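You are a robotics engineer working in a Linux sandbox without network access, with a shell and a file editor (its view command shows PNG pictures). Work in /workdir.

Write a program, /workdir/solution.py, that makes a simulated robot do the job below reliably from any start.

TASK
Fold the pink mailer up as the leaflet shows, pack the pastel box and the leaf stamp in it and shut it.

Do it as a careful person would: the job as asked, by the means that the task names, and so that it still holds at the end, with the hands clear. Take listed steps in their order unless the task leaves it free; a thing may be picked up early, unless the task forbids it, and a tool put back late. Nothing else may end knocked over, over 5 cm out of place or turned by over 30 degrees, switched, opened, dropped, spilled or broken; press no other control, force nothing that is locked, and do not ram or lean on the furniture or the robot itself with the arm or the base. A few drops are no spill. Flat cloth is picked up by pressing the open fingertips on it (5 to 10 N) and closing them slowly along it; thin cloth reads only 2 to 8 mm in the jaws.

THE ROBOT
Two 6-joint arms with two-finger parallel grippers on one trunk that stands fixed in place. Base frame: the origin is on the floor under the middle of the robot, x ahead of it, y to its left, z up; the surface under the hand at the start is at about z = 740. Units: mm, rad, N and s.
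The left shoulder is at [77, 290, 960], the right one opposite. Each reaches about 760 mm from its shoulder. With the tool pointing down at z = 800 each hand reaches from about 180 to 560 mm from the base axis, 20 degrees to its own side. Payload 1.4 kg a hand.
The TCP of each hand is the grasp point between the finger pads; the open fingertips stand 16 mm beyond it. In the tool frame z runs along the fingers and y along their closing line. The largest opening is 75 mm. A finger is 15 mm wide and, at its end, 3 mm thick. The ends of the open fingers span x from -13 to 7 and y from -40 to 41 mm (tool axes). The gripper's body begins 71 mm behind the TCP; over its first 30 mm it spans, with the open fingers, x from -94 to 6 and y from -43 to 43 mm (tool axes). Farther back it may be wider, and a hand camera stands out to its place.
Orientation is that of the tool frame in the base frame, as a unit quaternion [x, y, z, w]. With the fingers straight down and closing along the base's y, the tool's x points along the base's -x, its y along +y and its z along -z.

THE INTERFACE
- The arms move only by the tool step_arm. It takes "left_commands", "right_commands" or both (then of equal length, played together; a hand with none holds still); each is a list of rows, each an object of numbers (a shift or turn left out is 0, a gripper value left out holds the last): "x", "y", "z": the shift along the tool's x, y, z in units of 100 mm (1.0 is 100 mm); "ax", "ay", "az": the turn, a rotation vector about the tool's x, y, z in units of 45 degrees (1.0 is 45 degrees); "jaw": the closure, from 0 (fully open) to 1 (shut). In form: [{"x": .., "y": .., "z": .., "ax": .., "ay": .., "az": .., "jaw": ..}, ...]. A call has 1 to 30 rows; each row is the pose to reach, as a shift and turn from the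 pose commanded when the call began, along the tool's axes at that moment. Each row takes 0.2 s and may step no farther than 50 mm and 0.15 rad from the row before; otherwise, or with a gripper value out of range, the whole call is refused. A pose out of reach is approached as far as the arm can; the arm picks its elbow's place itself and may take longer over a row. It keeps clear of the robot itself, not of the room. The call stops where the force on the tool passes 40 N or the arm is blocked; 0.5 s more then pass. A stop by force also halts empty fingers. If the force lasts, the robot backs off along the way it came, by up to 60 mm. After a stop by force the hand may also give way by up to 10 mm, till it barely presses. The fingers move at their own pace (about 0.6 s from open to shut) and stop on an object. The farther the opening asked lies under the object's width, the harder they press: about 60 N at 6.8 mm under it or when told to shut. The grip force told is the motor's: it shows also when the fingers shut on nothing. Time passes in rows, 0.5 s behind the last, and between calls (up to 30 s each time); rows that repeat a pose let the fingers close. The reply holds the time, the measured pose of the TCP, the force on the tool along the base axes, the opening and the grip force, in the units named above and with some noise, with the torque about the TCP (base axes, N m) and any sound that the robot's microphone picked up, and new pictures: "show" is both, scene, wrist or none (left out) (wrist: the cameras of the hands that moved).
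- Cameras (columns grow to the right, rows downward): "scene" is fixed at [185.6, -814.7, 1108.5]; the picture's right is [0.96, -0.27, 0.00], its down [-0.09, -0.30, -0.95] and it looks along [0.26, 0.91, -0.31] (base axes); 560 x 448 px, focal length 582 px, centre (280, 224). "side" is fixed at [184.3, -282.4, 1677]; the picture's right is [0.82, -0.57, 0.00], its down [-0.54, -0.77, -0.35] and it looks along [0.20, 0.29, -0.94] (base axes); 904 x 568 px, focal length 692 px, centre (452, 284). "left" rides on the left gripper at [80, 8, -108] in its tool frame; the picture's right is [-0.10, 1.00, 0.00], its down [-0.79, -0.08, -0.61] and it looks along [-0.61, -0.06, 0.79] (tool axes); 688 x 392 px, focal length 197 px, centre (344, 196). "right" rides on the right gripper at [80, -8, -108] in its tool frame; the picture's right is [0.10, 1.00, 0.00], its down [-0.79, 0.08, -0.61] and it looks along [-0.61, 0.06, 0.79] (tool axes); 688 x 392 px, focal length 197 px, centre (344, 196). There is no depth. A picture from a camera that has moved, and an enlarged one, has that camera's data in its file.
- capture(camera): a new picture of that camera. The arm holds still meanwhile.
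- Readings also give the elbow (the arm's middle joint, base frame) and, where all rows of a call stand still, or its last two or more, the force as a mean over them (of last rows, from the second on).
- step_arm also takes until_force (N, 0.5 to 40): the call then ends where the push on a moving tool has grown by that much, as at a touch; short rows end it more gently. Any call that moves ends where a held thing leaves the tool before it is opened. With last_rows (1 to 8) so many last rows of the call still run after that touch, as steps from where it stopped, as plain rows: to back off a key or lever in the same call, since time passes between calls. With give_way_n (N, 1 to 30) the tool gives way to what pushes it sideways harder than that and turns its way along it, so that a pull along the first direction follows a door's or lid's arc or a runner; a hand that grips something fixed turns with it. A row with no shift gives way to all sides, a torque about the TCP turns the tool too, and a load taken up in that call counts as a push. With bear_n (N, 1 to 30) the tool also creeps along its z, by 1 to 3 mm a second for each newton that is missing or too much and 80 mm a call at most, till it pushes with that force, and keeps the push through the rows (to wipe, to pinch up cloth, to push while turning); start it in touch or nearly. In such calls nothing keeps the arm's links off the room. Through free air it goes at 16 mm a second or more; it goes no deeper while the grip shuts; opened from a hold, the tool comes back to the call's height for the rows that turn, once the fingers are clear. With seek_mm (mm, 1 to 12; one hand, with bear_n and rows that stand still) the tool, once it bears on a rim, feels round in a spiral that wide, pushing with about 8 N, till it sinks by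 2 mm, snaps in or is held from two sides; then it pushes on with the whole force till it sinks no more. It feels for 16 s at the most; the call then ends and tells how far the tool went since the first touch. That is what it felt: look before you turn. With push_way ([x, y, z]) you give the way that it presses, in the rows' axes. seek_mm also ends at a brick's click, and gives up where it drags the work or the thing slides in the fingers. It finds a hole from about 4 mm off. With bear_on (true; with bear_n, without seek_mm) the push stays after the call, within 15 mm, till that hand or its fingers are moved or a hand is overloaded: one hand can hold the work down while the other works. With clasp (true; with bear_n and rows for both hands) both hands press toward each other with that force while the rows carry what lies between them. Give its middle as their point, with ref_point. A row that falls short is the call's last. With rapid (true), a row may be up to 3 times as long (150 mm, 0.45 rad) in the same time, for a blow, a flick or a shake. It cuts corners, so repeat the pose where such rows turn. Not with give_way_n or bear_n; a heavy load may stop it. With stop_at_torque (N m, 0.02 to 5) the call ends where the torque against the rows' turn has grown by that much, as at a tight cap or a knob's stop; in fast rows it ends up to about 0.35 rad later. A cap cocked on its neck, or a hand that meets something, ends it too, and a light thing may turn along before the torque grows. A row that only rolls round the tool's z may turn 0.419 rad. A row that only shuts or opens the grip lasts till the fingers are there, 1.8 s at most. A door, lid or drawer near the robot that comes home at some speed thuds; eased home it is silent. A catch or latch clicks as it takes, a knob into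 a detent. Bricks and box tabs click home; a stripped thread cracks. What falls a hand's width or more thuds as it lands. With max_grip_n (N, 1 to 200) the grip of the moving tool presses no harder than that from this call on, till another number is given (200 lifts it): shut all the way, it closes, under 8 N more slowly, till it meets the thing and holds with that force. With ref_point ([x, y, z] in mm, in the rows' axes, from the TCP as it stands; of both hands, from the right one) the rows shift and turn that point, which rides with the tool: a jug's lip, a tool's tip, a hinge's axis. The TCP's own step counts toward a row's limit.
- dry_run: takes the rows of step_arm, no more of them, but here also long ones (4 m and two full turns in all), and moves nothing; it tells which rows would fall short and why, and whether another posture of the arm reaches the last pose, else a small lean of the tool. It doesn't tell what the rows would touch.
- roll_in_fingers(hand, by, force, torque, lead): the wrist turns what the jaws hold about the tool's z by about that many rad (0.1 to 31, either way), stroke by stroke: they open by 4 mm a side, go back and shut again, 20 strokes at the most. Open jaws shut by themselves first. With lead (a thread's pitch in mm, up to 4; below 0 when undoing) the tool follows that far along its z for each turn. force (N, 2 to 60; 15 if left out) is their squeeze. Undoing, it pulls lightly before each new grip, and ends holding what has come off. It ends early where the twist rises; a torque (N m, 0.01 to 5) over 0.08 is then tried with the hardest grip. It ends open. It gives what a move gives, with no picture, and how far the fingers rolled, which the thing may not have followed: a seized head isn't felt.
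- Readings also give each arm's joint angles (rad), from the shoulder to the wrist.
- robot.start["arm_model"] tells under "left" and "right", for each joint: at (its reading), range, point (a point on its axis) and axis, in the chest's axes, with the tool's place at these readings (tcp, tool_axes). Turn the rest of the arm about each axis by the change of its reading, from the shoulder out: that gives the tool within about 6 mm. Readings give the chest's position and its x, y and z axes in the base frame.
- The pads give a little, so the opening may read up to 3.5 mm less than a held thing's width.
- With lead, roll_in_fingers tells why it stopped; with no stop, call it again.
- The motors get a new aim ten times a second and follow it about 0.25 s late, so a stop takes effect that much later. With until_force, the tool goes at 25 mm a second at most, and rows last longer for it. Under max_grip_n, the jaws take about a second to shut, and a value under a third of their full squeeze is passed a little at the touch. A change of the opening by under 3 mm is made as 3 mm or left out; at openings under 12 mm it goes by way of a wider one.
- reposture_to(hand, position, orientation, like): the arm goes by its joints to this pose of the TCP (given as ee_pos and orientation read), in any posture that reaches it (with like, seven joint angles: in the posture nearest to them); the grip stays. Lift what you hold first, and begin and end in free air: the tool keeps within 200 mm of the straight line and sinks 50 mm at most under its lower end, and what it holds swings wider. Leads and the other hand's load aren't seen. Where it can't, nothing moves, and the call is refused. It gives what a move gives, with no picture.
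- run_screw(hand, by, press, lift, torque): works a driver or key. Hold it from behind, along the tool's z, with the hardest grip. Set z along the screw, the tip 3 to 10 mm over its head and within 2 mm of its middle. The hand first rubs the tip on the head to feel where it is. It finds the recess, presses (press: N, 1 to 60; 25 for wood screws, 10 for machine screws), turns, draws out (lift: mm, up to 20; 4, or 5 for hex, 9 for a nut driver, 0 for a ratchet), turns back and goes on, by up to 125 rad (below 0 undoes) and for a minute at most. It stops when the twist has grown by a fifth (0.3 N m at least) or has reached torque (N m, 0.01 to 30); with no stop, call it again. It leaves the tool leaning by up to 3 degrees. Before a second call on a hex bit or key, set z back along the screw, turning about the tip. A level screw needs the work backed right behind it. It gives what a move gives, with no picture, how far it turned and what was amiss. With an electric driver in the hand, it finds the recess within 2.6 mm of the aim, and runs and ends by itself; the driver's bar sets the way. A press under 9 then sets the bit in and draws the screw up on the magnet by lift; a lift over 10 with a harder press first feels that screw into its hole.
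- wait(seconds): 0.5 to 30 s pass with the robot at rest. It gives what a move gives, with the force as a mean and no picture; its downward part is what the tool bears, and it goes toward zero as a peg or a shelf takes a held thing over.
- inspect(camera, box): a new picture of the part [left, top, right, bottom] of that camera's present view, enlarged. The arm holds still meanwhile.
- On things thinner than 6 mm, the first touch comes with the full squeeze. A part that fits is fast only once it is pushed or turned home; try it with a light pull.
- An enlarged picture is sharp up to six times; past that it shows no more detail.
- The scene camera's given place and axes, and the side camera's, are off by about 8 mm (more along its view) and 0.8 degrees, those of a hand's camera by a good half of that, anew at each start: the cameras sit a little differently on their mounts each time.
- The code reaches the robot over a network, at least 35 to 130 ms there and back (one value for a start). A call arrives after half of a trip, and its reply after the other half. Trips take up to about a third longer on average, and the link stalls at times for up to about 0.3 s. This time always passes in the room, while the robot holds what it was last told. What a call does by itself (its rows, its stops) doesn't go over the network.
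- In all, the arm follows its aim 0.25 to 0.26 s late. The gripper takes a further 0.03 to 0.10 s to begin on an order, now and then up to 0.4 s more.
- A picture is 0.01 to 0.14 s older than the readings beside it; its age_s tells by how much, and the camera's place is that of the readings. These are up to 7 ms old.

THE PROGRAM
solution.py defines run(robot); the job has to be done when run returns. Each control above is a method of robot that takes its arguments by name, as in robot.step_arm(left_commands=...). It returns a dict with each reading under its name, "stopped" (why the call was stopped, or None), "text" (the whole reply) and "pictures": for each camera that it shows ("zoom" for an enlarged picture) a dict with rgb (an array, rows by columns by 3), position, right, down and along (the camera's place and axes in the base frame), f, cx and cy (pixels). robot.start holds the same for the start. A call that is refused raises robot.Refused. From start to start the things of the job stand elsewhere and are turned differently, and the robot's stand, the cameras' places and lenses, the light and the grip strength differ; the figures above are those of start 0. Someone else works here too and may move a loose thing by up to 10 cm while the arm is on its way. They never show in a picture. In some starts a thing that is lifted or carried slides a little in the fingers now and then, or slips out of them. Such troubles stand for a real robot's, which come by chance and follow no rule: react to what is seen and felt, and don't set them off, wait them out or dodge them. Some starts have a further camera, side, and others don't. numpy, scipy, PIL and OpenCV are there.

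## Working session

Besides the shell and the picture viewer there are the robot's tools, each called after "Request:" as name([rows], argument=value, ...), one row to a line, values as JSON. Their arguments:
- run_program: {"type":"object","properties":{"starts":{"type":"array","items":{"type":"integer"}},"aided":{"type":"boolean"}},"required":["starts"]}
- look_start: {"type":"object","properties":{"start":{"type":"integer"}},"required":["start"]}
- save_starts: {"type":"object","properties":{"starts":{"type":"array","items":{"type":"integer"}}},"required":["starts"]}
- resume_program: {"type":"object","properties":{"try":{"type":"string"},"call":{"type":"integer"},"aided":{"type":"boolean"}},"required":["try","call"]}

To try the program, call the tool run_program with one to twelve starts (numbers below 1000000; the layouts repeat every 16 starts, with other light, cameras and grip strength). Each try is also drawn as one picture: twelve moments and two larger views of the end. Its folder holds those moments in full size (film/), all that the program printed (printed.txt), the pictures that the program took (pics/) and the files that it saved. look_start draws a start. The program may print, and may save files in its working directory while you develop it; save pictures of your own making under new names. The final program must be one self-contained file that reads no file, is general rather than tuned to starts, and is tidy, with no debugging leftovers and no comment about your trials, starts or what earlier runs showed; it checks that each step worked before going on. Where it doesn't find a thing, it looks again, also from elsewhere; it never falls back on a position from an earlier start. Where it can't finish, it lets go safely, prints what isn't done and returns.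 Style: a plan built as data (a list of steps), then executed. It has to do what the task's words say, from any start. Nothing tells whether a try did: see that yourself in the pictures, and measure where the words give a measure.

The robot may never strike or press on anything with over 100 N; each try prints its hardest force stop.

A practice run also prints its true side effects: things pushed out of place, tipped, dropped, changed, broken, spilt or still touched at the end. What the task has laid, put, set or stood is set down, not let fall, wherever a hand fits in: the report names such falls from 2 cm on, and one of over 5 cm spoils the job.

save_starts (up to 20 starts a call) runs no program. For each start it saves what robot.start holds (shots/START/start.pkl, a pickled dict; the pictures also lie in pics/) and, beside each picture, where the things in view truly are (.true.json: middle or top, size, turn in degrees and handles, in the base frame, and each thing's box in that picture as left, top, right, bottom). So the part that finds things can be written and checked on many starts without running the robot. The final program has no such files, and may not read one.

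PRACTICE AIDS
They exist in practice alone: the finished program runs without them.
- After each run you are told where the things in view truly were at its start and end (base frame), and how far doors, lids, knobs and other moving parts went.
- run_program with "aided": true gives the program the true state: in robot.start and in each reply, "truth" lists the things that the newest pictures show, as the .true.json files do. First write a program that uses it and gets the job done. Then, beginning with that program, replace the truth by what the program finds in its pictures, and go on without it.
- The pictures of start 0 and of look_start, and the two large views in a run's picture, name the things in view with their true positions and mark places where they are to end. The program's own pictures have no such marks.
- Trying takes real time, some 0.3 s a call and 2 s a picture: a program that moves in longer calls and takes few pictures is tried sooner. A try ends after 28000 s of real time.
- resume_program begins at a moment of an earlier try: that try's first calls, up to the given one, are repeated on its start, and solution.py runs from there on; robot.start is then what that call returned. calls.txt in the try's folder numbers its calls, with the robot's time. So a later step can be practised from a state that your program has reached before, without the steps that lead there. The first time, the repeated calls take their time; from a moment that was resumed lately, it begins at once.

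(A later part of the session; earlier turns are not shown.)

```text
start 263: the program ran to its end; ended at 1265 s after 520 calls; force stops 0; side effects: none; picture: runs/098_start263/film.png
truly, at the start (base frame, mm): pink mailer middle [358.0, -120.0, 741.0], turned -117.0 degrees; pastel box middle [412.0, 232.0, 749.0], turned 66.0 degrees; pink mailer inside top [362.0, -122.0, 743.0], turned -117.0 degrees; leaf stamp middle [380.0, -402.0, 749.0], turned -27.0 degrees; pink mailer left front ear middle [336.0, 13.0, 741.0], turned to -0.0 degrees (shut 90.0, open 0.0); pink mailer right inner wall middle [272.0, -285.0, 741.0], turned to -0.0 degrees (shut 90.0, open 0.0); pink mailer right back ear middle [380.0, -252.0, 741.0], turned to 0.0 degrees (shut 90.0, open 0.0); pink mailer right wall top middle [288.0, -255.0, 741.0], turned to -0.0 degrees (shut 90.0, open 0.0); pink mailer front wall middle [286.0, -82.0, 741.0], turned to 0.0 degrees (shut 90.0, open 0.0); pink mailer right outer wall middle [303.0, -225.0, 741.0], turned to -0.0 degrees (shut 90.0, open 0.0); pink mailer right lid wing middle [456.0, -283.0, 741.0], turned to 0.0 degrees (shut 90.0, open 0.0); pink mailer left outer wall middle [413.0, -14.0, 741.0], turned to -0.0 degrees (shut 90.0, open 0.0); pink mailer left wall top middle [428.0, 16.0, 741.0], turned to -0.0 degrees (shut 90.0, open 0.0); pink mailer left inner wall middle [444.0, 45.0, 741.0], turned to -0.0 degrees (shut 90.0, open 0.0); pink mailer right front ear middle [237.0, -178.0, 741.0], turned to -0.0 degrees (shut 90.0, open 0.0); pink mailer back wall middle [431.0, -158.0, 741.0], turned to -0.0 degrees (shut 90.0, open 0.0)
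truly, at the end (base frame, mm): pink mailer middle [375.0, -7.0, 741.0], turned -91.0 degrees; pink mailer inside top [379.0, -7.0, 743.0], turned -91.0 degrees; leaf stamp middle [372.0, -19.0, 770.0], turned 88.0 degrees; pink mailer left wall top middle [376.0, 78.0, 802.0], turned to 94.5 degrees (shut 90.0, open 0.0); pink mailer right wall top middle [374.0, -92.0, 802.0], turned to 93.4 degrees (shut 90.0, open 0.0); pink mailer left outer wall middle [376.0, 81.0, 772.0], turned to 89.6 degrees (shut 90.0, open 0.0); pink mailer left front ear middle [347.0, 78.0, 771.0], turned to 89.4 degrees (shut 90.0, open 0.0); pink mailer right outer wall middle [374.0, -96.0, 772.0], turned to 89.6 degrees (shut 90.0, open 0.0); pink mailer right front ear middle [345.0, -92.0, 771.0], turned to 89.4 degrees (shut 90.0, open 0.0); pink mailer left inner wall middle [376.0, 74.0, 772.0], turned to 84.8 degrees (shut 90.0, open 0.0); pink mailer left lid wing middle [377.0, 67.0, 778.0], turned to 95.8 degrees (shut 90.0, open 0.0); pink mailer right inner wall middle [374.0, -89.0, 772.0], turned to 85.9 degrees (shut 90.0, open 0.0); pink mailer right lid wing middle [375.0, -84.0, 778.0], turned to 90.8 degrees (shut 90.0, open 0.0); pink mailer left back ear middle [404.0, 77.0, 770.0], turned to 89.5 degrees (shut 90.0, open 0.0); pink mailer right back ear middle [402.0, -93.0, 770.0], turned to 89.5 degrees (shut 90.0, open 0.0); pink mailer lid middle [375.0, -7.0, 800.0], turned to 91.3 degrees (shut 90.0, open 0.0)
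truly, parts that move: pink mailer left front ear turns from 90 (shut) to 0 (open) degrees: -0 at the start, -28 to 157 on the way, 89.4 at the end; pink mailer right inner wall turns from 90 (shut) to 0 (open) degrees: -0 at the start, -0.1 to 103.1 on the way, 85.9 at the end; pink mailer right back ear turns from 90 (shut) to 0 (open) degrees: 0 at the start, -27.8 to 154.1 on the way, 89.5 at the end; pink mailer right wall top turns from 90 (shut) to 0 (open) degrees: -0 at the start, -0 to 99.3 on the way, 93.4 at the end; pink mailer front wall turns from 90 (shut) to 0 (open) degrees: 0 at the start, 0 to 148.7 on the way, 89.3 at the end; pink mailer right outer wall turns from 90 (shut) to 0 (open) degrees: -0 at the start, -0.2 to 90.4 on the way, 89.6 at the end; pink mailer right lid wing turns from 90 (shut) to 0 (open) degrees: 0 at the start, -0.2 to 161.4 on the way, 90.8 at the end; pink mailer left outer wall turns from 90 (shut) to 0 (open) degrees: -0 at the start, -0.3 to 90.4 on the way, 89.6 at the end
The mailer is folded, packed and shut.

start 264: the program ran to its end; ended at 1243 s after 519 calls; force stops 0; side effects: none; picture: runs/098_start264/film.png
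truly, at the start (base frame, mm): pink mailer middle [404.0, -44.0, 741.0], turned -95.0 degrees; pastel box middle [470.0, 231.0, 749.0], turned 173.0 degrees; pink mailer inside top [408.0, -45.0, 743.0], turned -95.0 degrees; leaf stamp middle [451.0, -342.0, 749.0], turned 173.0 degrees; pink mailer right front ear middle [315.0, -145.0, 741.0], turned to -0.0 degrees (shut 90.0, open 0.0); pink mailer right outer wall middle [395.0, -163.0, 741.0], turned to -0.0 degrees (shut 90.0, open 0.0); pink mailer left front ear middle [333.0, 69.0, 741.0], turned to -0.0 degrees (shut 90.0, open 0.0); pink mailer right wall top middle [392.0, -197.0, 741.0], turned to -0.0 degrees (shut 90.0, open 0.0); pink mailer front wall middle [323.0, -38.0, 741.0], turned to 0.0 degrees (shut 90.0, open 0.0); pink mailer right inner wall middle [389.0, -229.0, 741.0], turned to -0.0 degrees (shut 90.0, open 0.0); pink mailer left outer wall middle [414.0, 74.0, 741.0], turned to -0.0 degrees (shut 90.0, open 0.0); pink mailer left wall top middle [417.0, 108.0, 741.0], turned to -0.0 degrees (shut 90.0, open 0.0); pink mailer right back ear middle [476.0, -158.0, 741.0], turned to 0.0 degrees (shut 90.0, open 0.0); pink mailer left inner wall middle [419.0, 141.0, 741.0], turned to -0.0 degrees (shut 90.0, open 0.0); pink mailer back wall middle [486.0, -51.0, 741.0], turned to -0.0 degrees (shut 90.0, open 0.0); pink mailer left back ear middle [493.0, 56.0, 741.0], turned to 0.0 degrees (shut 90.0, open 0.0)
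truly, at the end (base frame, mm): pink mailer middle [355.0, 1.0, 741.0], turned -90.0 degrees; pastel box middle [353.0, 10.0, 752.0], turned 90.0 degrees; pink mailer inside top [359.0, 1.0, 743.0], turned -90.0 degrees; leaf stamp middle [352.0, -10.0, 770.0], turned -89.0 degrees; pink mailer left wall top middle [354.0, 86.0, 802.0], turned to 94.0 degrees (shut 90.0, open 0.0); pink mailer right wall top middle [355.0, -84.0, 802.0], turned to 93.5 degrees (shut 90.0, open 0.0); pink mailer left outer wall middle [354.0, 89.0, 772.0], turned to 89.6 degrees (shut 90.0, open 0.0); pink mailer right outer wall middle [355.0, -88.0, 772.0], turned to 89.6 degrees (shut 90.0, open 0.0); pink mailer left front ear middle [325.0, 86.0, 771.0], turned to 89.4 degrees (shut 90.0, open 0.0); pink mailer right front ear middle [326.0, -84.0, 771.0], turned to 89.4 degrees (shut 90.0, open 0.0); pink mailer left inner wall middle [354.0, 82.0, 772.0], turned to 85.3 degrees (shut 90.0, open 0.0); pink mailer right inner wall middle [355.0, -81.0, 772.0], turned to 85.9 degrees (shut 90.0, open 0.0); pink mailer right lid wing middle [356.0, -76.0, 778.0], turned to 90.9 degrees (shut 90.0, open 0.0); pink mailer left lid wing middle [356.0, 76.0, 778.0], turned to 95.8 degrees (shut 90.0, open 0.0); pink mailer left back ear middle [383.0, 86.0, 770.0], turned to 89.5 degrees (shut 90.0, open 0.0); pink mailer right back ear middle [383.0, -84.0, 770.0], turned to 89.5 degrees (shut 90.0, open 0.0)
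truly, parts that move: pink mailer right front ear turns from 90 (shut) to 0 (open) degrees: -0 at the start, -31.2 to 157.3 on the way, 89.4 at the end; pink mailer right outer wall turns from 90 (shut) to 0 (open) degrees: -0 at the start, -0.2 to 90.4 on the way, 89.6 at the end; pink mailer left front ear turns from 90 (shut) to 0 (open) degrees: -0 at the start, -31.2 to 157.2 on the way, 89.4 at the end; pink mailer right wall top turns from 90 (shut) to 0 (open) degrees: -0 at the start, -0 to 99.3 on the way, 93.5 at the end; pink mailer front wall turns from 90 (shut) to 0 (open) degrees: 0 at the start, 0 to 149.5 on the way, 89.3 at the end; pink mailer right inner wall turns from 90 (shut) to 0 (open) degrees: -0 at the start, -0.1 to 109.8 on the way, 85.9 at the end; pink mailer left outer wall turns from 90 (shut) to 0 (open) degrees: -0 at the start, -0.2 to 90.4 on the way, 89.6 at the end; pink mailer left wall top turns from 90 (shut) to 0 (open) degrees: -0 at the start, -0 to 99.1 on the way, 94 at the end
roll the right side wall over its ears: stopped in row 7 (left hand): the arm was blocked (hand on something outside); the commanded pose is now the measured one
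The mailer is folded, packed and shut.

start 265: the program ran to its end; ended at 1231 s after 497 calls; force stops 0; side effects: none; picture: runs/098_start265/film.png
truly, at the start (base frame, mm): pink mailer middle [373.0, 29.0, 741.0], turned -110.0 degrees; pastel box middle [479.0, 321.0, 749.0], turned -139.0 degrees; pink mailer inside top [377.0, 28.0, 743.0], turned -110.0 degrees; leaf stamp middle [497.0, -303.0, 749.0], turned 50.0 degrees; pink mailer left front ear middle [335.0, 158.0, 741.0], turned to -0.0 degrees (shut 90.0, open 0.0); pink mailer left wall top middle [426.0, 172.0, 741.0], turned to -0.0 degrees (shut 90.0, open 0.0); pink mailer left outer wall middle [415.0, 141.0, 741.0], turned to -0.0 degrees (shut 90.0, open 0.0); pink mailer left inner wall middle [438.0, 203.0, 741.0], turned to -0.0 degrees (shut 90.0, open 0.0); pink mailer front wall middle [297.0, 58.0, 741.0], turned to 0.0 degrees (shut 90.0, open 0.0); yellow t-shirt middle [472.0, -523.0, 762.0], its own corners (two of the hem, then the upper outer ends) [[421.0, -530.0, 745.0], [440.0, -521.0, 742.0], [510.0, -580.0, 741.0], [388.0, -445.0, 741.0]], the middle of its top edge [520.0, -479.0, 742.0], 22% lying open; pink mailer left back ear middle [486.0, 102.0, 741.0], turned to 0.0 degrees (shut 90.0, open 0.0); pink mailer back wall middle [450.0, 0.0, 741.0], turned to -0.0 degrees (shut 90.0, open 0.0); pink mailer right front ear middle [260.0, -44.0, 741.0], turned to -0.0 degrees (shut 90.0, open 0.0); pink mailer left lid wing middle [560.0, 65.0, 741.0], turned to 0.0 degrees (shut 90.0, open 0.0); pink mailer right outer wall middle [332.0, -83.0, 741.0], turned to -0.0 degrees (shut 90.0, open 0.0); pink mailer right inner wall middle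 [308.0, -145.0, 741.0], turned to -0.0 degrees (shut 90.0, open 0.0)
truly, at the end (base frame, mm): pink mailer middle [361.0, 9.0, 741.0], turned -88.0 degrees; pink mailer inside top [365.0, 9.0, 743.0], turned -88.0 degrees; leaf stamp middle [359.0, 0.0, 770.0], turned 93.0 degrees; pink mailer left wall top middle [358.0, 94.0, 802.0], turned to 93.9 degrees (shut 90.0, open 0.0); pink mailer right wall top middle [364.0, -76.0, 802.0], turned to 93.7 degrees (shut 90.0, open 0.0); pink mailer left outer wall middle [358.0, 98.0, 772.0], turned to 89.6 degrees (shut 90.0, open 0.0); pink mailer right outer wall middle [364.0, -79.0, 772.0], turned to 89.6 degrees (shut 90.0, open 0.0); pink mailer left front ear middle [329.0, 93.0, 771.0], turned to 89.4 degrees (shut 90.0, open 0.0); pink mailer right front ear middle [335.0, -77.0, 771.0], turned to 89.4 degrees (shut 90.0, open 0.0); pink mailer left inner wall middle [358.0, 91.0, 772.0], turned to 85.4 degrees (shut 90.0, open 0.0); pink mailer right inner wall middle [364.0, -72.0, 772.0], turned to 85.6 degrees (shut 90.0, open 0.0); pink mailer left lid wing middle [360.0, 84.0, 778.0], turned to 95.8 degrees (shut 90.0, open 0.0); pink mailer right lid wing middle [365.0, -65.0, 778.0], turned to 95.6 degrees (shut 90.0, open 0.0); pink mailer left back ear middle [387.0, 95.0, 770.0], turned to 89.5 degrees (shut 90.0, open 0.0); pink mailer right back ear middle [392.0, -75.0, 770.0], turned to 89.5 degrees (shut 90.0, open 0.0); pink mailer lid middle [362.0, 9.0, 800.0], turned to 91.3 degrees (shut 90.0, open 0.0)
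truly, parts that move: pink mailer left front ear turns from 90 (shut) to 0 (open) degrees: -0 at the start, -24.8 to 156.8 on the way, 89.4 at the end; pink mailer left wall top turns from 90 (shut) to 0 (open) degrees: -0 at the start, -0 to 99.1 on the way, 93.9 at the end; pink mailer left outer wall turns from 90 (shut) to 0 (open) degrees: -0 at the start, -0.2 to 90.4 on the way, 89.6 at the end; pink mailer left inner wall turns from 90 (shut) to 0 (open) degrees: -0 at the start, -0 to 110.1 on the way, 85.4 at the end; pink mailer front wall turns from 90 (shut) to 0 (open) degrees: 0 at the start, 0 to 147.2 on the way, 89.3 at the end; pink mailer left back ear turns from 90 (shut) to 0 (open) degrees: 0 at the start, -28.6 to 151.9 on the way, 89.5 at the end; pink mailer back wall turns from 90 (shut) to 0 (open) degrees: -0 at the start, -0.1 to 148.6 on the way, 91.1 at the end; pink mailer right front ear turns from 90 (shut) to 0 (open) degrees: -0 at the start, -24.8 to 156.9 on the way, 89.4 at the end
The mailer is folded, packed and shut.

start 266: the program ran to its end; ended at 1222 s after 493 calls; force stops 0; side effects: none; picture: runs/098_start266/film.png
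truly, at the start (base frame, mm): pink mailer middle [381.0, -99.0, 741.0], turned -71.0 degrees; pastel box middle [464.0, 224.0, 749.0], turned 102.0 degrees; pink mailer inside top [385.0, -97.0, 743.0], turned -71.0 degrees; leaf stamp middle [415.0, -385.0, 749.0], turned 61.0 degrees; pink mailer right front ear middle [339.0, -227.0, 741.0], turned to -0.0 degrees (shut 90.0, open 0.0); pink mailer left inner wall middle [321.0, 77.0, 741.0], turned to -0.0 degrees (shut 90.0, open 0.0); pink mailer left wall top middle [331.0, 46.0, 741.0], turned to -0.0 degrees (shut 90.0, open 0.0); pink mailer left outer wall middle [342.0, 14.0, 741.0], turned to -0.0 degrees (shut 90.0, open 0.0); pink mailer right outer wall middle [419.0, -211.0, 741.0], turned to -0.0 degrees (shut 90.0, open 0.0); pink mailer front wall middle [304.0, -125.0, 741.0], turned to 0.0 degrees (shut 90.0, open 0.0); pink mailer right wall top middle [430.0, -243.0, 741.0], turned to -0.0 degrees (shut 90.0, open 0.0); pink mailer left back ear middle [422.0, 29.0, 741.0], turned to 0.0 degrees (shut 90.0, open 0.0); pink mailer left front ear middle [270.0, -23.0, 741.0], turned to -0.0 degrees (shut 90.0, open 0.0); pink mailer right inner wall middle [441.0, -275.0, 741.0], turned to -0.0 degrees (shut 90.0, open 0.0); pink mailer right back ear middle [492.0, -174.0, 741.0], turned to 0.0 degrees (shut 90.0, open 0.0); pink mailer back wall middle [459.0, -72.0, 741.0], turned to -0.0 degrees (shut 90.0, open 0.0)
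truly, at the end (base frame, mm): pink mailer middle [363.0, 6.0, 741.0], turned -88.0 degrees; pink mailer inside top [367.0, 6.0, 743.0], turned -88.0 degrees; leaf stamp middle [362.0, -6.0, 770.0], turned 91.0 degrees; pink mailer left wall top middle [361.0, 91.0, 802.0], turned to 94.2 degrees (shut 90.0, open 0.0); pink mailer right wall top middle [365.0, -80.0, 802.0], turned to 92.6 degrees (shut 90.0, open 0.0); pink mailer left outer wall middle [361.0, 94.0, 772.0], turned to 89.6 degrees (shut 90.0, open 0.0); pink mailer left front ear middle [331.0, 90.0, 771.0], turned to 89.4 degrees (shut 90.0, open 0.0); pink mailer right outer wall middle [365.0, -83.0, 772.0], turned to 89.6 degrees (shut 90.0, open 0.0); pink mailer left inner wall middle [361.0, 87.0, 772.0], turned to 85.1 degrees (shut 90.0, open 0.0); pink mailer left lid wing middle [362.0, 82.0, 778.0], turned to 92.7 degrees (shut 90.0, open 0.0); pink mailer right inner wall middle [365.0, -76.0, 773.0], turned to 86.7 degrees (shut 90.0, open 0.0); pink mailer right lid wing middle [366.0, -70.0, 778.0], turned to 93.3 degrees (shut 90.0, open 0.0); pink mailer left back ear middle [389.0, 92.0, 770.0], turned to 89.5 degrees (shut 90.0, open 0.0); pink mailer lid middle [363.0, 6.0, 800.0], turned to 91.3 degrees (shut 90.0, open 0.0); pink mailer tuck flap middle [314.0, 4.0, 771.0], turned to 88.2 degrees (shut 90.0, open 0.0); pink mailer front wall middle [311.0, 4.0, 772.0], turned to 89.3 degrees (shut 90.0, open 0.0)
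truly, parts that move: pink mailer right front ear turns from 90 (shut) to 0 (open) degrees: -0 at the start, -28.4 to 157.4 on the way, 89.4 at the end; pink mailer left inner wall turns from 90 (shut) to 0 (open) degrees: -0 at the start, -0 to 109.4 on the way, 85.1 at the end; pink mailer left wall top turns from 90 (shut) to 0 (open) degrees: -0 at the start, -0 to 99.2 on the way, 94.2 at the end; pink mailer left outer wall turns from 90 (shut) to 0 (open) degrees: -0 at the start, -0.2 to 90.4 on the way, 89.6 at the end; pink mailer right outer wall turns from 90 (shut) to 0 (open) degrees: -0 at the start, -0.2 to 90.4 on the way, 89.6 at the end; pink mailer front wall turns from 90 (shut) to 0 (open) degrees: 0 at the start, 0 to 148.8 on the way, 89.3 at the end; pink mailer right wall top turns from 90 (shut) to 0 (open) degrees: -0 at the start, -0 to 99.3 on the way, 92.6 at the end; pink mailer left back ear turns from 90 (shut) to 0 (open) degrees: 0 at the start, -28.8 to 152.4 on the way, 89.5 at the end
The mailer is folded, packed and shut.

start 267: the program ran to its end; ended at 1351 s after 560 calls; force stops 0; side effects: none; picture: runs/098_start267/film.png
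truly, at the start (base frame, mm): pink mailer middle [477.0, -16.0, 741.0], turned -58.0 degrees; pastel box middle [500.0, 221.0, 749.0], turned 154.0 degrees; pink mailer inside top [480.0, -14.0, 743.0], turned -58.0 degrees; leaf stamp middle [511.0, -395.0, 749.0], turned -20.0 degrees; pink mailer right front ear middle [465.0, -150.0, 741.0], turned to -0.0 degrees (shut 90.0, open 0.0); pink mailer front wall middle [407.0, -60.0, 741.0], turned to 0.0 degrees (shut 90.0, open 0.0); pink mailer right outer wall middle [540.0, -117.0, 741.0], turned to -0.0 degrees (shut 90.0, open 0.0); pink mailer right wall top middle [558.0, -146.0, 741.0], turned to -0.0 degrees (shut 90.0, open 0.0); pink mailer left front ear middle [351.0, 32.0, 741.0], turned to -0.0 degrees (shut 90.0, open 0.0); pink mailer right inner wall middle [575.0, -174.0, 741.0], turned to -0.0 degrees (shut 90.0, open 0.0); pink mailer left outer wall middle [413.0, 85.0, 741.0], turned to -0.0 degrees (shut 90.0, open 0.0); pink mailer right back ear middle [602.0, -65.0, 741.0], turned to 0.0 degrees (shut 90.0, open 0.0); pink mailer back wall middle [546.0, 27.0, 741.0], turned to -0.0 degrees (shut 90.0, open 0.0); pink mailer left wall top middle [395.0, 113.0, 741.0], turned to -0.0 degrees (shut 90.0, open 0.0); pink mailer left inner wall middle [378.0, 141.0, 741.0], turned to -0.0 degrees (shut 90.0, open 0.0); pink mailer left back ear middle [488.0, 118.0, 741.0], turned to 0.0 degrees (shut 90.0, open 0.0)
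truly, at the end (base frame, mm): pink mailer middle [366.0, 8.0, 741.0], turned -87.0 degrees; pastel box middle [363.0, 20.0, 752.0], turned 93.0 degrees; pink mailer inside top [370.0, 8.0, 743.0], turned -87.0 degrees; leaf stamp middle [364.0, -6.0, 770.0], turned 93.0 degrees; pink mailer left wall top middle [362.0, 93.0, 802.0], turned to 94.2 degrees (shut 90.0, open 0.0); pink mailer right wall top middle [370.0, -77.0, 802.0], turned to 93.0 degrees (shut 90.0, open 0.0); pink mailer left outer wall middle [362.0, 96.0, 772.0], turned to 89.6 degrees (shut 90.0, open 0.0); pink mailer left front ear middle [332.0, 92.0, 771.0], turned to 89.4 degrees (shut 90.0, open 0.0); pink mailer right outer wall middle [370.0, -80.0, 772.0], turned to 89.6 degrees (shut 90.0, open 0.0); pink mailer right front ear middle [341.0, -78.0, 771.0], turned to 89.4 degrees (shut 90.0, open 0.0); pink mailer left inner wall middle [362.0, 89.0, 772.0], turned to 85.1 degrees (shut 90.0, open 0.0); pink mailer left lid wing middle [363.0, 84.0, 778.0], turned to 91.9 degrees (shut 90.0, open 0.0); pink mailer right inner wall middle [370.0, -73.0, 772.0], turned to 86.4 degrees (shut 90.0, open 0.0); pink mailer right lid wing middle [371.0, -67.0, 778.0], turned to 94.2 degrees (shut 90.0, open 0.0); pink mailer left back ear middle [390.0, 94.0, 770.0], turned to 89.5 degrees (shut 90.0, open 0.0); pink mailer right back ear middle [398.0, -76.0, 770.0], turned to 89.5 degrees (shut 90.0, open 0.0)
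truly, parts that move: pink mailer right front ear turns from 90 (shut) to 0 (open) degrees: -0 at the start, -26.4 to 155.4 on the way, 89.4 at the end; pink mailer front wall turns from 90 (shut) to 0 (open) degrees: 0 at the start, 0 to 147.8 on the way, 89.2 at the end; pink mailer right outer wall turns from 90 (shut) to 0 (open) degrees: -0 at the start, -0.2 to 90.4 on the way, 89.6 at the end; pink mailer right wall top turns from 90 (shut) to 0 (open) degrees: -0 at the start, -0 to 99.4 on the way, 93 at the end; pink mailer left front ear turns from 90 (shut) to 0 (open) degrees: -0 at the start, -26.4 to 158.5 on the way, 89.4 at the end; pink mailer right inner wall turns from 90 (shut) to 0 (open) degrees: -0 at the start, -0.1 to 110.4 on the way, 86.4 at the end; pink mailer left outer wall turns from 90 (shut) to 0 (open) degrees: -0 at the start, -0.2 to 90.4 on the way, 89.6 at the end; pink mailer right back ear turns from 90 (shut) to 0 (open) degrees: 0 at the start, -25.9 to 156 on the way, 89.5 at the end
make room: a finger came down on the pastel box
The mailer is folded, packed and shut.

start 268: the program ran to its end; ended at 1222 s after 490 calls; force stops 0; side effects: none; picture: runs/098_start268/film.png
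truly, at the start (base frame, mm): pink mailer middle [442.0, 13.0, 741.0], turned -60.0 degrees; pastel box middle [514.0, 311.0, 749.0], turned -84.0 degrees; pink mailer inside top [445.0, 15.0, 743.0], turned -60.0 degrees; leaf stamp middle [540.0, -353.0, 749.0], turned 123.0 degrees; yellow t-shirt middle [522.0, -573.0, 762.0], its own corners (two of the hem, then the upper outer ends) [[471.0, -580.0, 745.0], [490.0, -571.0, 742.0], [560.0, -630.0, 741.0], [438.0, -495.0, 741.0]], the middle of its top edge [570.0, -529.0, 742.0], 22% lying open; pink mailer left inner wall middle [348.0, 173.0, 741.0], turned to -0.0 degrees (shut 90.0, open 0.0); pink mailer left wall top middle [365.0, 145.0, 741.0], turned to -0.0 degrees (shut 90.0, open 0.0)
truly, at the end (base frame, mm): pink mailer middle [362.0, -1.0, 741.0], turned -89.0 degrees; pastel box middle [360.0, 4.0, 752.0], turned -89.0 degrees; pink mailer inside top [366.0, -1.0, 743.0], turned -89.0 degrees; leaf stamp middle [358.0, -13.0, 770.0], turned -90.0 degrees; pink mailer left wall top middle [361.0, 85.0, 802.0], turned to 93.9 degrees (shut 90.0, open 0.0); pink mailer right wall top middle [364.0, -86.0, 802.0], turned to 93.7 degrees (shut 90.0, open 0.0); pink mailer left outer wall middle [361.0, 88.0, 772.0], turned to 89.6 degrees (shut 90.0, open 0.0); pink mailer right outer wall middle [364.0, -89.0, 772.0], turned to 89.6 degrees (shut 90.0, open 0.0); pink mailer right front ear middle [335.0, -86.0, 771.0], turned to 89.4 degrees (shut 90.0, open 0.0); pink mailer left front ear middle [331.0, 84.0, 771.0], turned to 89.4 degrees (shut 90.0, open 0.0); pink mailer left inner wall middle [361.0, 81.0, 772.0], turned to 85.4 degrees (shut 90.0, open 0.0); pink mailer right inner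 wall middle [364.0, -82.0, 772.0], turned to 85.6 degrees (shut 90.0, open 0.0); pink mailer left lid wing middle [362.0, 75.0, 778.0], turned to 92.7 degrees (shut 90.0, open 0.0); pink mailer right lid wing middle [365.0, -75.0, 778.0], turned to 95.7 degrees (shut 90.0, open 0.0); pink mailer left back ear middle [389.0, 85.0, 770.0], turned to 89.5 degrees (shut 90.0, open 0.0); pink mailer right back ear middle [392.0, -85.0, 770.0], turned to 89.5 degrees (shut 90.0, open 0.0)
truly, parts that move: pink mailer left inner wall turns from 90 (shut) to 0 (open) degrees: -0 at the start, -0.1 to 109.9 on the way, 85.4 at the end; pink mailer left wall top turns from 90 (shut) to 0 (open) degrees: -0 at the start, -0 to 99.3 on the way, 93.9 at the end; pink mailer left outer wall turns from 90 (shut) to 0 (open) degrees: -0 at the start, -0.2 to 90.4 on the way, 89.6 at the end; pink mailer left back ear turns from 90 (shut) to 0 (open) degrees: 0 at the start, -28.7 to 153.8 on the way, 89.5 at the end; pink mailer right front ear turns from 90 (shut) to 0 (open) degrees: -0 at the start, -28.8 to 156 on the way, 89.4 at the end; pink mailer left front ear turns from 90 (shut) to 0 (open) degrees: -0 at the start, -28.8 to 158.8 on the way, 89.4 at the end; pink mailer left lid wing turns from 90 (shut) to 0 (open) degrees: 0 at the start, 0 to 164.6 on the way, 92.7 at the end; pink mailer right inner wall turns from 90 (shut) to 0 (open) degrees: -0 at the start, -0 to 110.4 on the way, 85.6 at the end
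The mailer is folded, packed and shut.

start 269: the program ran to its end; ended at 1311 s after 530 calls; force stops 0; side effects: none; picture: runs/098_start269/film.png
truly, at the start (base frame, mm): pink mailer middle [480.0, 21.0, 741.0], turned -127.0 degrees; pastel box middle [537.0, 380.0, 749.0], turned -165.0 degrees; pink mailer inside top [483.0, 18.0, 743.0], turned -127.0 degrees; leaf stamp middle [479.0, -209.0, 749.0], turned -104.0 degrees; yellow t-shirt middle [522.0, -473.0, 762.0], its own corners (two of the hem, then the upper outer ends) [[471.0, -480.0, 745.0], [490.0, -471.0, 742.0], [560.0, -530.0, 741.0], [438.0, -395.0, 741.0]], the middle of its top edge [570.0, -429.0, 742.0], 22% lying open; pink mailer front wall middle [415.0, 70.0, 741.0], turned to 0.0 degrees (shut 90.0, open 0.0); pink mailer right front ear middle [351.0, -16.0, 741.0], turned to -0.0 degrees (shut 90.0, open 0.0); pink mailer left front ear middle [481.0, 155.0, 741.0], turned to -0.0 degrees (shut 90.0, open 0.0); pink mailer right outer wall middle [408.0, -74.0, 741.0], turned to -0.0 degrees (shut 90.0, open 0.0); pink mailer left outer wall middle [552.0, 115.0, 741.0], turned to -0.0 degrees (shut 90.0, open 0.0); pink mailer right wall top middle [387.0, -101.0, 741.0], turned to -0.0 degrees (shut 90.0, open 0.0); pink mailer left wall top middle [573.0, 142.0, 741.0], turned to -0.0 degrees (shut 90.0, open 0.0); pink mailer right inner wall middle [367.0, -127.0, 741.0], turned to -0.0 degrees (shut 90.0, open 0.0); pink mailer left inner wall middle [593.0, 168.0, 741.0], turned to -0.0 degrees (shut 90.0, open 0.0); pink mailer back wall middle [545.0, -29.0, 741.0], turned to -0.0 degrees (shut 90.0, open 0.0); pink mailer right back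 ear middle [479.0, -113.0, 741.0], turned to 0.0 degrees (shut 90.0, open 0.0)
truly, at the end (base frame, mm): pink mailer middle [366.0, 0.0, 741.0], turned -90.0 degrees; pastel box middle [364.0, 8.0, 752.0], turned 90.0 degrees; pink mailer inside top [370.0, 0.0, 743.0], turned -90.0 degrees; leaf stamp middle [363.0, -10.0, 770.0], turned -91.0 degrees; pink mailer left wall top middle [366.0, 85.0, 802.0], turned to 93.9 degrees (shut 90.0, open 0.0); pink mailer right wall top middle [365.0, -85.0, 802.0], turned to 93.0 degrees (shut 90.0, open 0.0); pink mailer left outer wall middle [366.0, 89.0, 772.0], turned to 89.6 degrees (shut 90.0, open 0.0); pink mailer left front ear middle [337.0, 85.0, 771.0], turned to 89.4 degrees (shut 90.0, open 0.0); pink mailer right outer wall middle [365.0, -88.0, 772.0], turned to 89.6 degrees (shut 90.0, open 0.0); pink mailer right front ear middle [336.0, -85.0, 771.0], turned to 89.4 degrees (shut 90.0, open 0.0); pink mailer left inner wall middle [366.0, 81.0, 772.0], turned to 85.4 degrees (shut 90.0, open 0.0); pink mailer right inner wall middle [365.0, -81.0, 772.0], turned to 86.3 degrees (shut 90.0, open 0.0); pink mailer left lid wing middle [368.0, 75.0, 778.0], turned to 95.4 degrees (shut 90.0, open 0.0); pink mailer right lid wing middle [367.0, -76.0, 778.0], turned to 93.0 degrees (shut 90.0, open 0.0); pink mailer left back ear middle [395.0, 85.0, 770.0], turned to 89.5 degrees (shut 90.0, open 0.0); pink mailer right back ear middle [394.0, -85.0, 770.0], turned to 89.5 degrees (shut 90.0, open 0.0)
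truly, parts that move: pink mailer front wall turns from 90 (shut) to 0 (open) degrees: 0 at the start, 0 to 148.5 on the way, 89.3 at the end; pink mailer right front ear turns from 90 (shut) to 0 (open) degrees: -0 at the start, -27.8 to 157.1 on the way, 89.4 at the end; pink mailer left front ear turns from 90 (shut) to 0 (open) degrees: -0 at the start, -27.8 to 157 on the way, 89.4 at the end; pink mailer right outer wall turns from 90 (shut) to 0 (open) degrees: -0 at the start, -0.2 to 90.4 on the way, 89.6 at the end; pink mailer left outer wall turns from 90 (shut) to 0 (open) degrees: -0 at the start, -0.2 to 90.4 on the way, 89.6 at the end; pink mailer right wall top turns from 90 (shut) to 0 (open) degrees: -0 at the start, -0 to 99.3 on the way, 93 at the end; pink mailer left wall top turns from 90 (shut) to 0 (open) degrees: -0 at the start, -0 to 99.2 on the way, 93.9 at the end; pink mailer right inner wall turns from 90 (shut) to 0 (open) degrees: -0 at the start, -0.1 to 109.9 on the way, 86.3 at the end
The mailer is folded, packed and shut.

start 270: the program ran to its end; ended at 1314 s after 519 calls; force stops 0; side effects: none; picture: runs/098_start270/film.png
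truly, at the start (base frame, mm): pink mailer middle [316.0, 75.0, 741.0], turned -101.0 degrees; pastel box middle [353.0, 379.0, 749.0], turned 86.0 degrees; pink mailer inside top [320.0, 74.0, 743.0], turned -101.0 degrees; leaf stamp middle [362.0, -282.0, 749.0], turned -84.0 degrees; pink mailer right wall top middle [286.0, -75.0, 741.0], turned to -0.0 degrees (shut 90.0, open 0.0); pink mailer right inner wall middle [279.0, -107.0, 741.0], turned to -0.0 degrees (shut 90.0, open 0.0); pink mailer right outer wall middle [293.0, -42.0, 741.0], turned to -0.0 degrees (shut 90.0, open 0.0); pink mailer right back ear middle [374.0, -46.0, 741.0], turned to 0.0 degrees (shut 90.0, open 0.0); pink mailer right front ear middle [216.0, -14.0, 741.0], turned to -0.0 degrees (shut 90.0, open 0.0); pink mailer right lid wing middle [456.0, -55.0, 741.0], turned to 0.0 degrees (shut 90.0, open 0.0); pink mailer back wall middle [397.0, 59.0, 741.0], turned to -0.0 degrees (shut 90.0, open 0.0); pink mailer front wall middle [236.0, 91.0, 741.0], turned to 0.0 degrees (shut 90.0, open 0.0); pink mailer lid middle [475.0, 43.0, 741.0], turned to -0.0 degrees (shut 90.0, open 0.0); pink mailer tuck flap middle [551.0, 28.0, 741.0], turned to -0.0 degrees (shut 90.0, open 0.0); pink mailer left back ear middle [416.0, 164.0, 741.0], turned to 0.0 degrees (shut 90.0, open 0.0); pink mailer left outer wall middle [340.0, 192.0, 741.0], turned to -0.0 degrees (shut 90.0, open 0.0)
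truly, at the end (base frame, mm): pink mailer middle [370.0, -3.0, 741.0], turned -90.0 degrees; pastel box middle [369.0, 8.0, 752.0], turned 89.0 degrees; pink mailer inside top [374.0, -3.0, 743.0], turned -90.0 degrees; leaf stamp middle [366.0, -16.0, 770.0], turned -90.0 degrees; pink mailer right wall top middle [370.0, -89.0, 802.0], turned to 93.4 degrees (shut 90.0, open 0.0); pink mailer left wall top middle [370.0, 82.0, 802.0], turned to 94.1 degrees (shut 90.0, open 0.0); pink mailer right outer wall middle [370.0, -92.0, 772.0], turned to 89.6 degrees (shut 90.0, open 0.0); pink mailer left outer wall middle [370.0, 85.0, 772.0], turned to 89.6 degrees (shut 90.0, open 0.0); pink mailer left front ear middle [341.0, 82.0, 771.0], turned to 89.4 degrees (shut 90.0, open 0.0); pink mailer right front ear middle [341.0, -89.0, 771.0], turned to 89.4 degrees (shut 90.0, open 0.0); pink mailer left lid wing middle [371.0, 74.0, 778.0], turned to 89.0 degrees (shut 90.0, open 0.0); pink mailer right inner wall middle [370.0, -85.0, 772.0], turned to 85.9 degrees (shut 90.0, open 0.0); pink mailer left inner wall middle [370.0, 78.0, 772.0], turned to 85.2 degrees (shut 90.0, open 0.0); pink mailer right lid wing middle [371.0, -78.0, 778.0], turned to 95.9 degrees (shut 90.0, open 0.0); pink mailer right back ear middle [398.0, -89.0, 770.0], turned to 89.5 degrees (shut 90.0, open 0.0); pink mailer left back ear middle [398.0, 82.0, 770.0], turned to 89.5 degrees (shut 90.0, open 0.0)
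truly, parts that move: pink mailer right wall top turns from 90 (shut) to 0 (open) degrees: -0 at the start, -0 to 99.4 on the way, 93.4 at the end; pink mailer right inner wall turns from 90 (shut) to 0 (open) degrees: -0 at the start, -0.2 to 109.7 on the way, 85.9 at the end; pink mailer right outer wall turns from 90 (shut) to 0 (open) degrees: -0 at the start, -0.2 to 90.4 on the way, 89.6 at the end; pink mailer right back ear turns from 90 (shut) to 0 (open) degrees: 0 at the start, -30.4 to 154.4 on the way, 89.5 at the end; pink mailer right front ear turns from 90 (shut) to 0 (open) degrees: -0 at the start, -27.8 to 154.7 on the way, 89.4 at the end; pink mailer right lid wing turns from 90 (shut) to 0 (open) degrees: 0 at the start, -1.5 to 171.2 on the way, 95.9 at the end; pink mailer back wall turns from 90 (shut) to 0 (open) degrees: -0 at the start, -0.9 to 149 on the way, 91.1 at the end; pink mailer front wall turns from 90 (shut) to 0 (open) degrees: 0 at the start, 0 to 148.5 on the way, 89.3 at the end
The mailer is folded, packed and shut.

start 271: the program ran to its end; ended at 1262 s after 533 calls; force stops 0; side effects: none; picture: runs/098_start271/film.png
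truly, at the start (base frame, mm): pink mailer middle [387.0, -31.0, 741.0], turned -69.0 degrees; pastel box middle [442.0, 305.0, 749.0], turned -114.0 degrees; pink mailer inside top [391.0, -30.0, 743.0], turned -69.0 degrees; leaf stamp middle [400.0, -322.0, 749.0], turned -44.0 degrees; pink mailer left front ear middle [273.0, 40.0, 741.0], turned to -0.0 degrees (shut 90.0, open 0.0); pink mailer left wall top middle [332.0, 111.0, 741.0], turned to -0.0 degrees (shut 90.0, open 0.0); pink mailer left outer wall middle [344.0, 80.0, 741.0], turned to -0.0 degrees (shut 90.0, open 0.0); pink mailer left inner wall middle [320.0, 142.0, 741.0], turned to -0.0 degrees (shut 90.0, open 0.0); pink mailer right front ear middle [351.0, -161.0, 741.0], turned to -0.0 degrees (shut 90.0, open 0.0); pink mailer front wall middle [311.0, -61.0, 741.0], turned to 0.0 degrees (shut 90.0, open 0.0); pink mailer right outer wall middle [430.0, -142.0, 741.0], turned to -0.0 degrees (shut 90.0, open 0.0); pink mailer left back ear middle [424.0, 98.0, 741.0], turned to 0.0 degrees (shut 90.0, open 0.0); pink mailer right wall top middle [442.0, -174.0, 741.0], turned to -0.0 degrees (shut 90.0, open 0.0); pink mailer right inner wall middle [454.0, -205.0, 741.0], turned to -0.0 degrees (shut 90.0, open 0.0); pink mailer back wall middle [464.0, -2.0, 741.0], turned to -0.0 degrees (shut 90.0, open 0.0); pink mailer right back ear middle [501.0, -103.0, 741.0], turned to 0.0 degrees (shut 90.0, open 0.0)
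truly, at the end (base frame, mm): pink mailer middle [363.0, 5.0, 741.0], turned -88.0 degrees; pastel box middle [361.0, 11.0, 752.0], turned 92.0 degrees; pink mailer inside top [367.0, 5.0, 743.0], turned -88.0 degrees; leaf stamp middle [359.0, -4.0, 770.0], turned 92.0 degrees; pink mailer right wall top middle [367.0, -80.0, 802.0], turned to 93.8 degrees (shut 90.0, open 0.0); pink mailer left wall top middle [360.0, 90.0, 802.0], turned to 91.5 degrees (shut 90.0, open 0.0); pink mailer right outer wall middle [367.0, -84.0, 772.0], turned to 89.6 degrees (shut 90.0, open 0.0); pink mailer right front ear middle [338.0, -81.0, 771.0], turned to 89.4 degrees (shut 90.0, open 0.0); pink mailer left outer wall middle [360.0, 93.0, 772.0], turned to 89.5 degrees (shut 90.0, open 0.0); pink mailer left front ear middle [331.0, 89.0, 771.0], turned to 89.4 degrees (shut 90.0, open 0.0); pink mailer right inner wall middle [367.0, -76.0, 772.0], turned to 85.5 degrees (shut 90.0, open 0.0); pink mailer right lid wing middle [368.0, -70.0, 778.0], turned to 94.0 degrees (shut 90.0, open 0.0); pink mailer left inner wall middle [360.0, 86.0, 773.0], turned to 87.8 degrees (shut 90.0, open 0.0); pink mailer left lid wing middle [362.0, 80.0, 778.0], turned to 95.7 degrees (shut 90.0, open 0.0); pink mailer right back ear middle [395.0, -79.0, 770.0], turned to 89.5 degrees (shut 90.0, open 0.0); pink mailer left back ear middle [388.0, 91.0, 770.0], turned to 89.5 degrees (shut 90.0, open 0.0)
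truly, parts that move: pink mailer left front ear turns from 90 (shut) to 0 (open) degrees: -0 at the start, -26.3 to 158.1 on the way, 89.4 at the end; pink mailer left wall top turns from 90 (shut) to 0 (open) degrees: -0 at the start, -0 to 98.6 on the way, 91.5 at the end; pink mailer left outer wall turns from 90 (shut) to 0 (open) degrees: -0 at the start, -0.2 to 90.4 on the way, 89.5 at the end; pink mailer left inner wall turns from 90 (shut) to 0 (open) degrees: -0 at the start, -0.1 to 110.8 on the way, 87.8 at the end; pink mailer right front ear turns from 90 (shut) to 0 (open) degrees: -0 at the start, -26.3 to 155.2 on the way, 89.4 at the end; pink mailer front wall turns from 90 (shut) to 0 (open) degrees: 0 at the start, 0 to 147.7 on the way, 89.2 at the end; pink mailer right outer wall turns from 90 (shut) to 0 (open) degrees: -0 at the start, -0.2 to 90.4 on the way, 89.6 at the end; pink mailer left back ear turns from 90 (shut) to 0 (open) degrees: 0 at the start, -31.1 to 151.9 on the way, 89.5 at the end
The mailer is folded, packed and shut.
```

View /workdir/runs/098_start265/film.png

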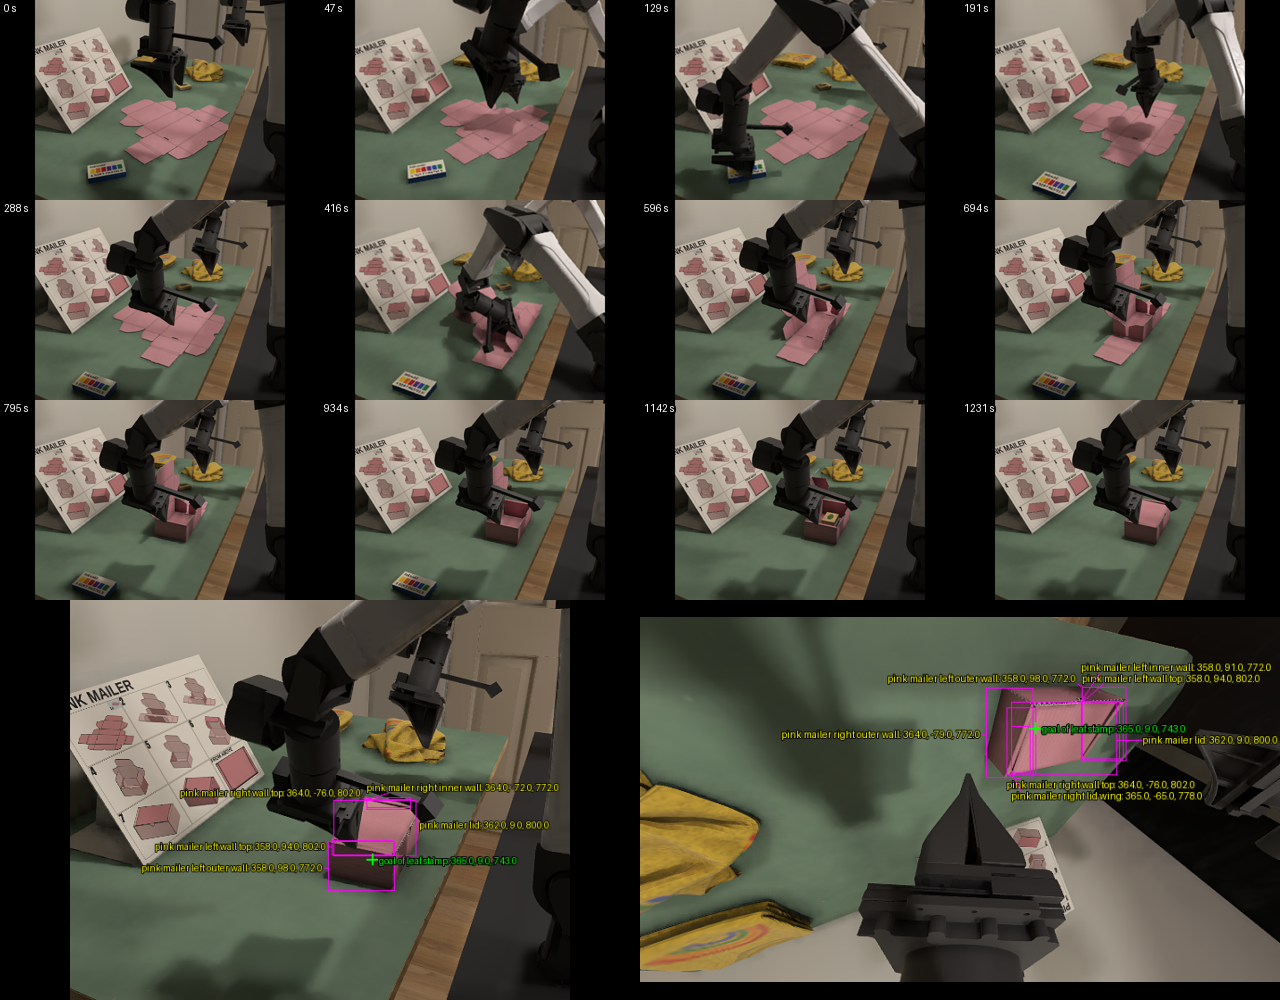

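```bash
cd /workdir; grep -n "on_plane" -A6 solution.py; grep -ln "on_plane" dev/*.py tools/*.py; grep -n "#" solution.py | grep -v "# ---" | cut -c1-130 | head -64
```

```text
477:    def on_plane(self, xy, z):
478-        rays = np.concatenate([(xy - self.c) / self.f, np.ones(xy.shape[:-1] + (1,))], -1) @ self.R.T
479-        return self.p + rays * ((z - self.p[2]) / rays[..., 2:])
480-
481-    def from_above(self, image, corner, size, step, z):
482-        """`image` laid on the plane at height z: rows go along x and columns along y."""
483-        x, y = np.meshgrid(corner[0] + step * np.arange(size[0]),
dev/c_pic.py
19:# Geometry (mm; angles in degrees unless they are joint angles)
77:# Arms
81:TIP_CORNER = vec(5.2, 0, 15.7)      # the corner of the shut fingers that their camera sees
86:STIFFNESS = vec(80, 80, 80, 11, 10, 10)     # N m per rad
87:DECK_FRONT, DECK_TOP = 161, 861             # the deck that the arms stand on
88:# Balls round the left hand, from its tips: x, y, z, radius, and the share of the opening that adds
89:# to y. The last two are its camera and its wrist.
154:    p: np.ndarray = None        # the end of the working finger's pad
156:    gap: float = None           # between the pads
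157:    push: np.ndarray = None     # N, at p
158:    finger: float = None        # which one works: -1 or 1 along the tool's y, 0 for their middle
159:    shut: bool = None           # the jaws squeeze what keeps them `gap` apart
196:        self.way = np.zeros(6)       # the way each joint last moved, -1 to 1
197:        self.trim = np.zeros(6)      # extra joint command found by settling
361:        for n in paths:     # a push was stopped for its force: press again, more lightly
394:                if slipped and not carrying:    # card gave way in a pinch
426:# Pictures
428:PINK, GREEN = vec(0.35, 0.0), vec(-0.13, -0.21)     # log(R/G), log(B/G) in neutral light
601:# The flat blank: finding it, and calibrating the cameras and the arms on its outline
603:# The mailer's frame: origin on the table under the middle of its floor, u to the lid, v to the left.
735:# The mailer as hinged panels
887:        doubt = 0.2 * (p.camera in SIDE)    # for what is neither colour; an arm may block the scene camera
921:# The things to pack, and the free part of the table
1031:# The job's state, and looking
1040:        self.scene = None       # the scene camera's true place and axes
1042:        self.table = None       # map of the free table top
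1044:        self.faces = {}         # by thing: the print on its top
1045:        self.set_down = set()   # the things that a hand has set down, and not lost on the way
1046:        self.latched = set()    # the side walls whose tabs have clicked
1047:        self.flattened = None   # the side strip that was just unfolded for a new try
1048:        self.way_back = {}      # by hand: how to put down what it carries, or to get out of the mailer
1109:                if arm.aim.shut and arm.width < 30 and not any(aim.gap for aim in path):    # it has lost its load
1112:                    if upright:     # it cannot be drawn back as it leans
1135:# Calibration
1137:# Looks at the flat blank for the left hand (mirrored for the right one):
1138:# fingertips ahead of, beside and above the blank's middle; roll, tilt ahead, tilt inwards.
1223:# Making room, and packing
1225:STRIPS_ROOM = rectangle(110, 610)       # the hands come down to the table here to lift the side strips
1226:PACKING_TILTS = (15, 22)                # so tilted, the hand fits in between the mailer's wings
1228:# Where the left hand goes to search the table (mirrored for the right one): x, y, height and roll.
1241:        places[0] = vec(far - 276, -60, -30)       # askew, so that a hand fits in between it and the deck
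1459:# Holding and moving the mailer
1461:FRONT, BACK, TUCK = -51.6, 51.6, 212.2      # the creases, along u on the flat blank
1464:STANDING = 78       # an outer wall stays up this far only with its inner wall's tab caught
1465:TUCKED = 65         # the lid stays down this far only with its tuck flap behind the front wall
1537:    goal = workplaces(job)[0] - (24 * math.cos(b.folds["front"] * DEG), 0, 0)     # the wall will spring back
1544:# Folding. Card springs back, so each crease is folded well beyond its angle and held there.
1595:    job.way_back["right"] = away + [Aim(b.at(10, -180, 120), b.turned(0, 8, 25)), Aim(b.at(0, -175, 6))]    # floor down
1902:        job.go("right", Aim(job.arms["right"].aim.p - 0.7 * job.rig.miss("right")), speed=3, hold=2)    # it trails
1930:# The plan
1935:    do: object              # does it, given the job
1936:    done: object            # tells whether it is done, given the job
1937:    expected: dict = None   # the folds that it should leave
1938:    choices: tuple = ()     # the folds that it may leave instead
1939:    needs: tuple = ()       # steps that are done before each try, unless they hold already
```

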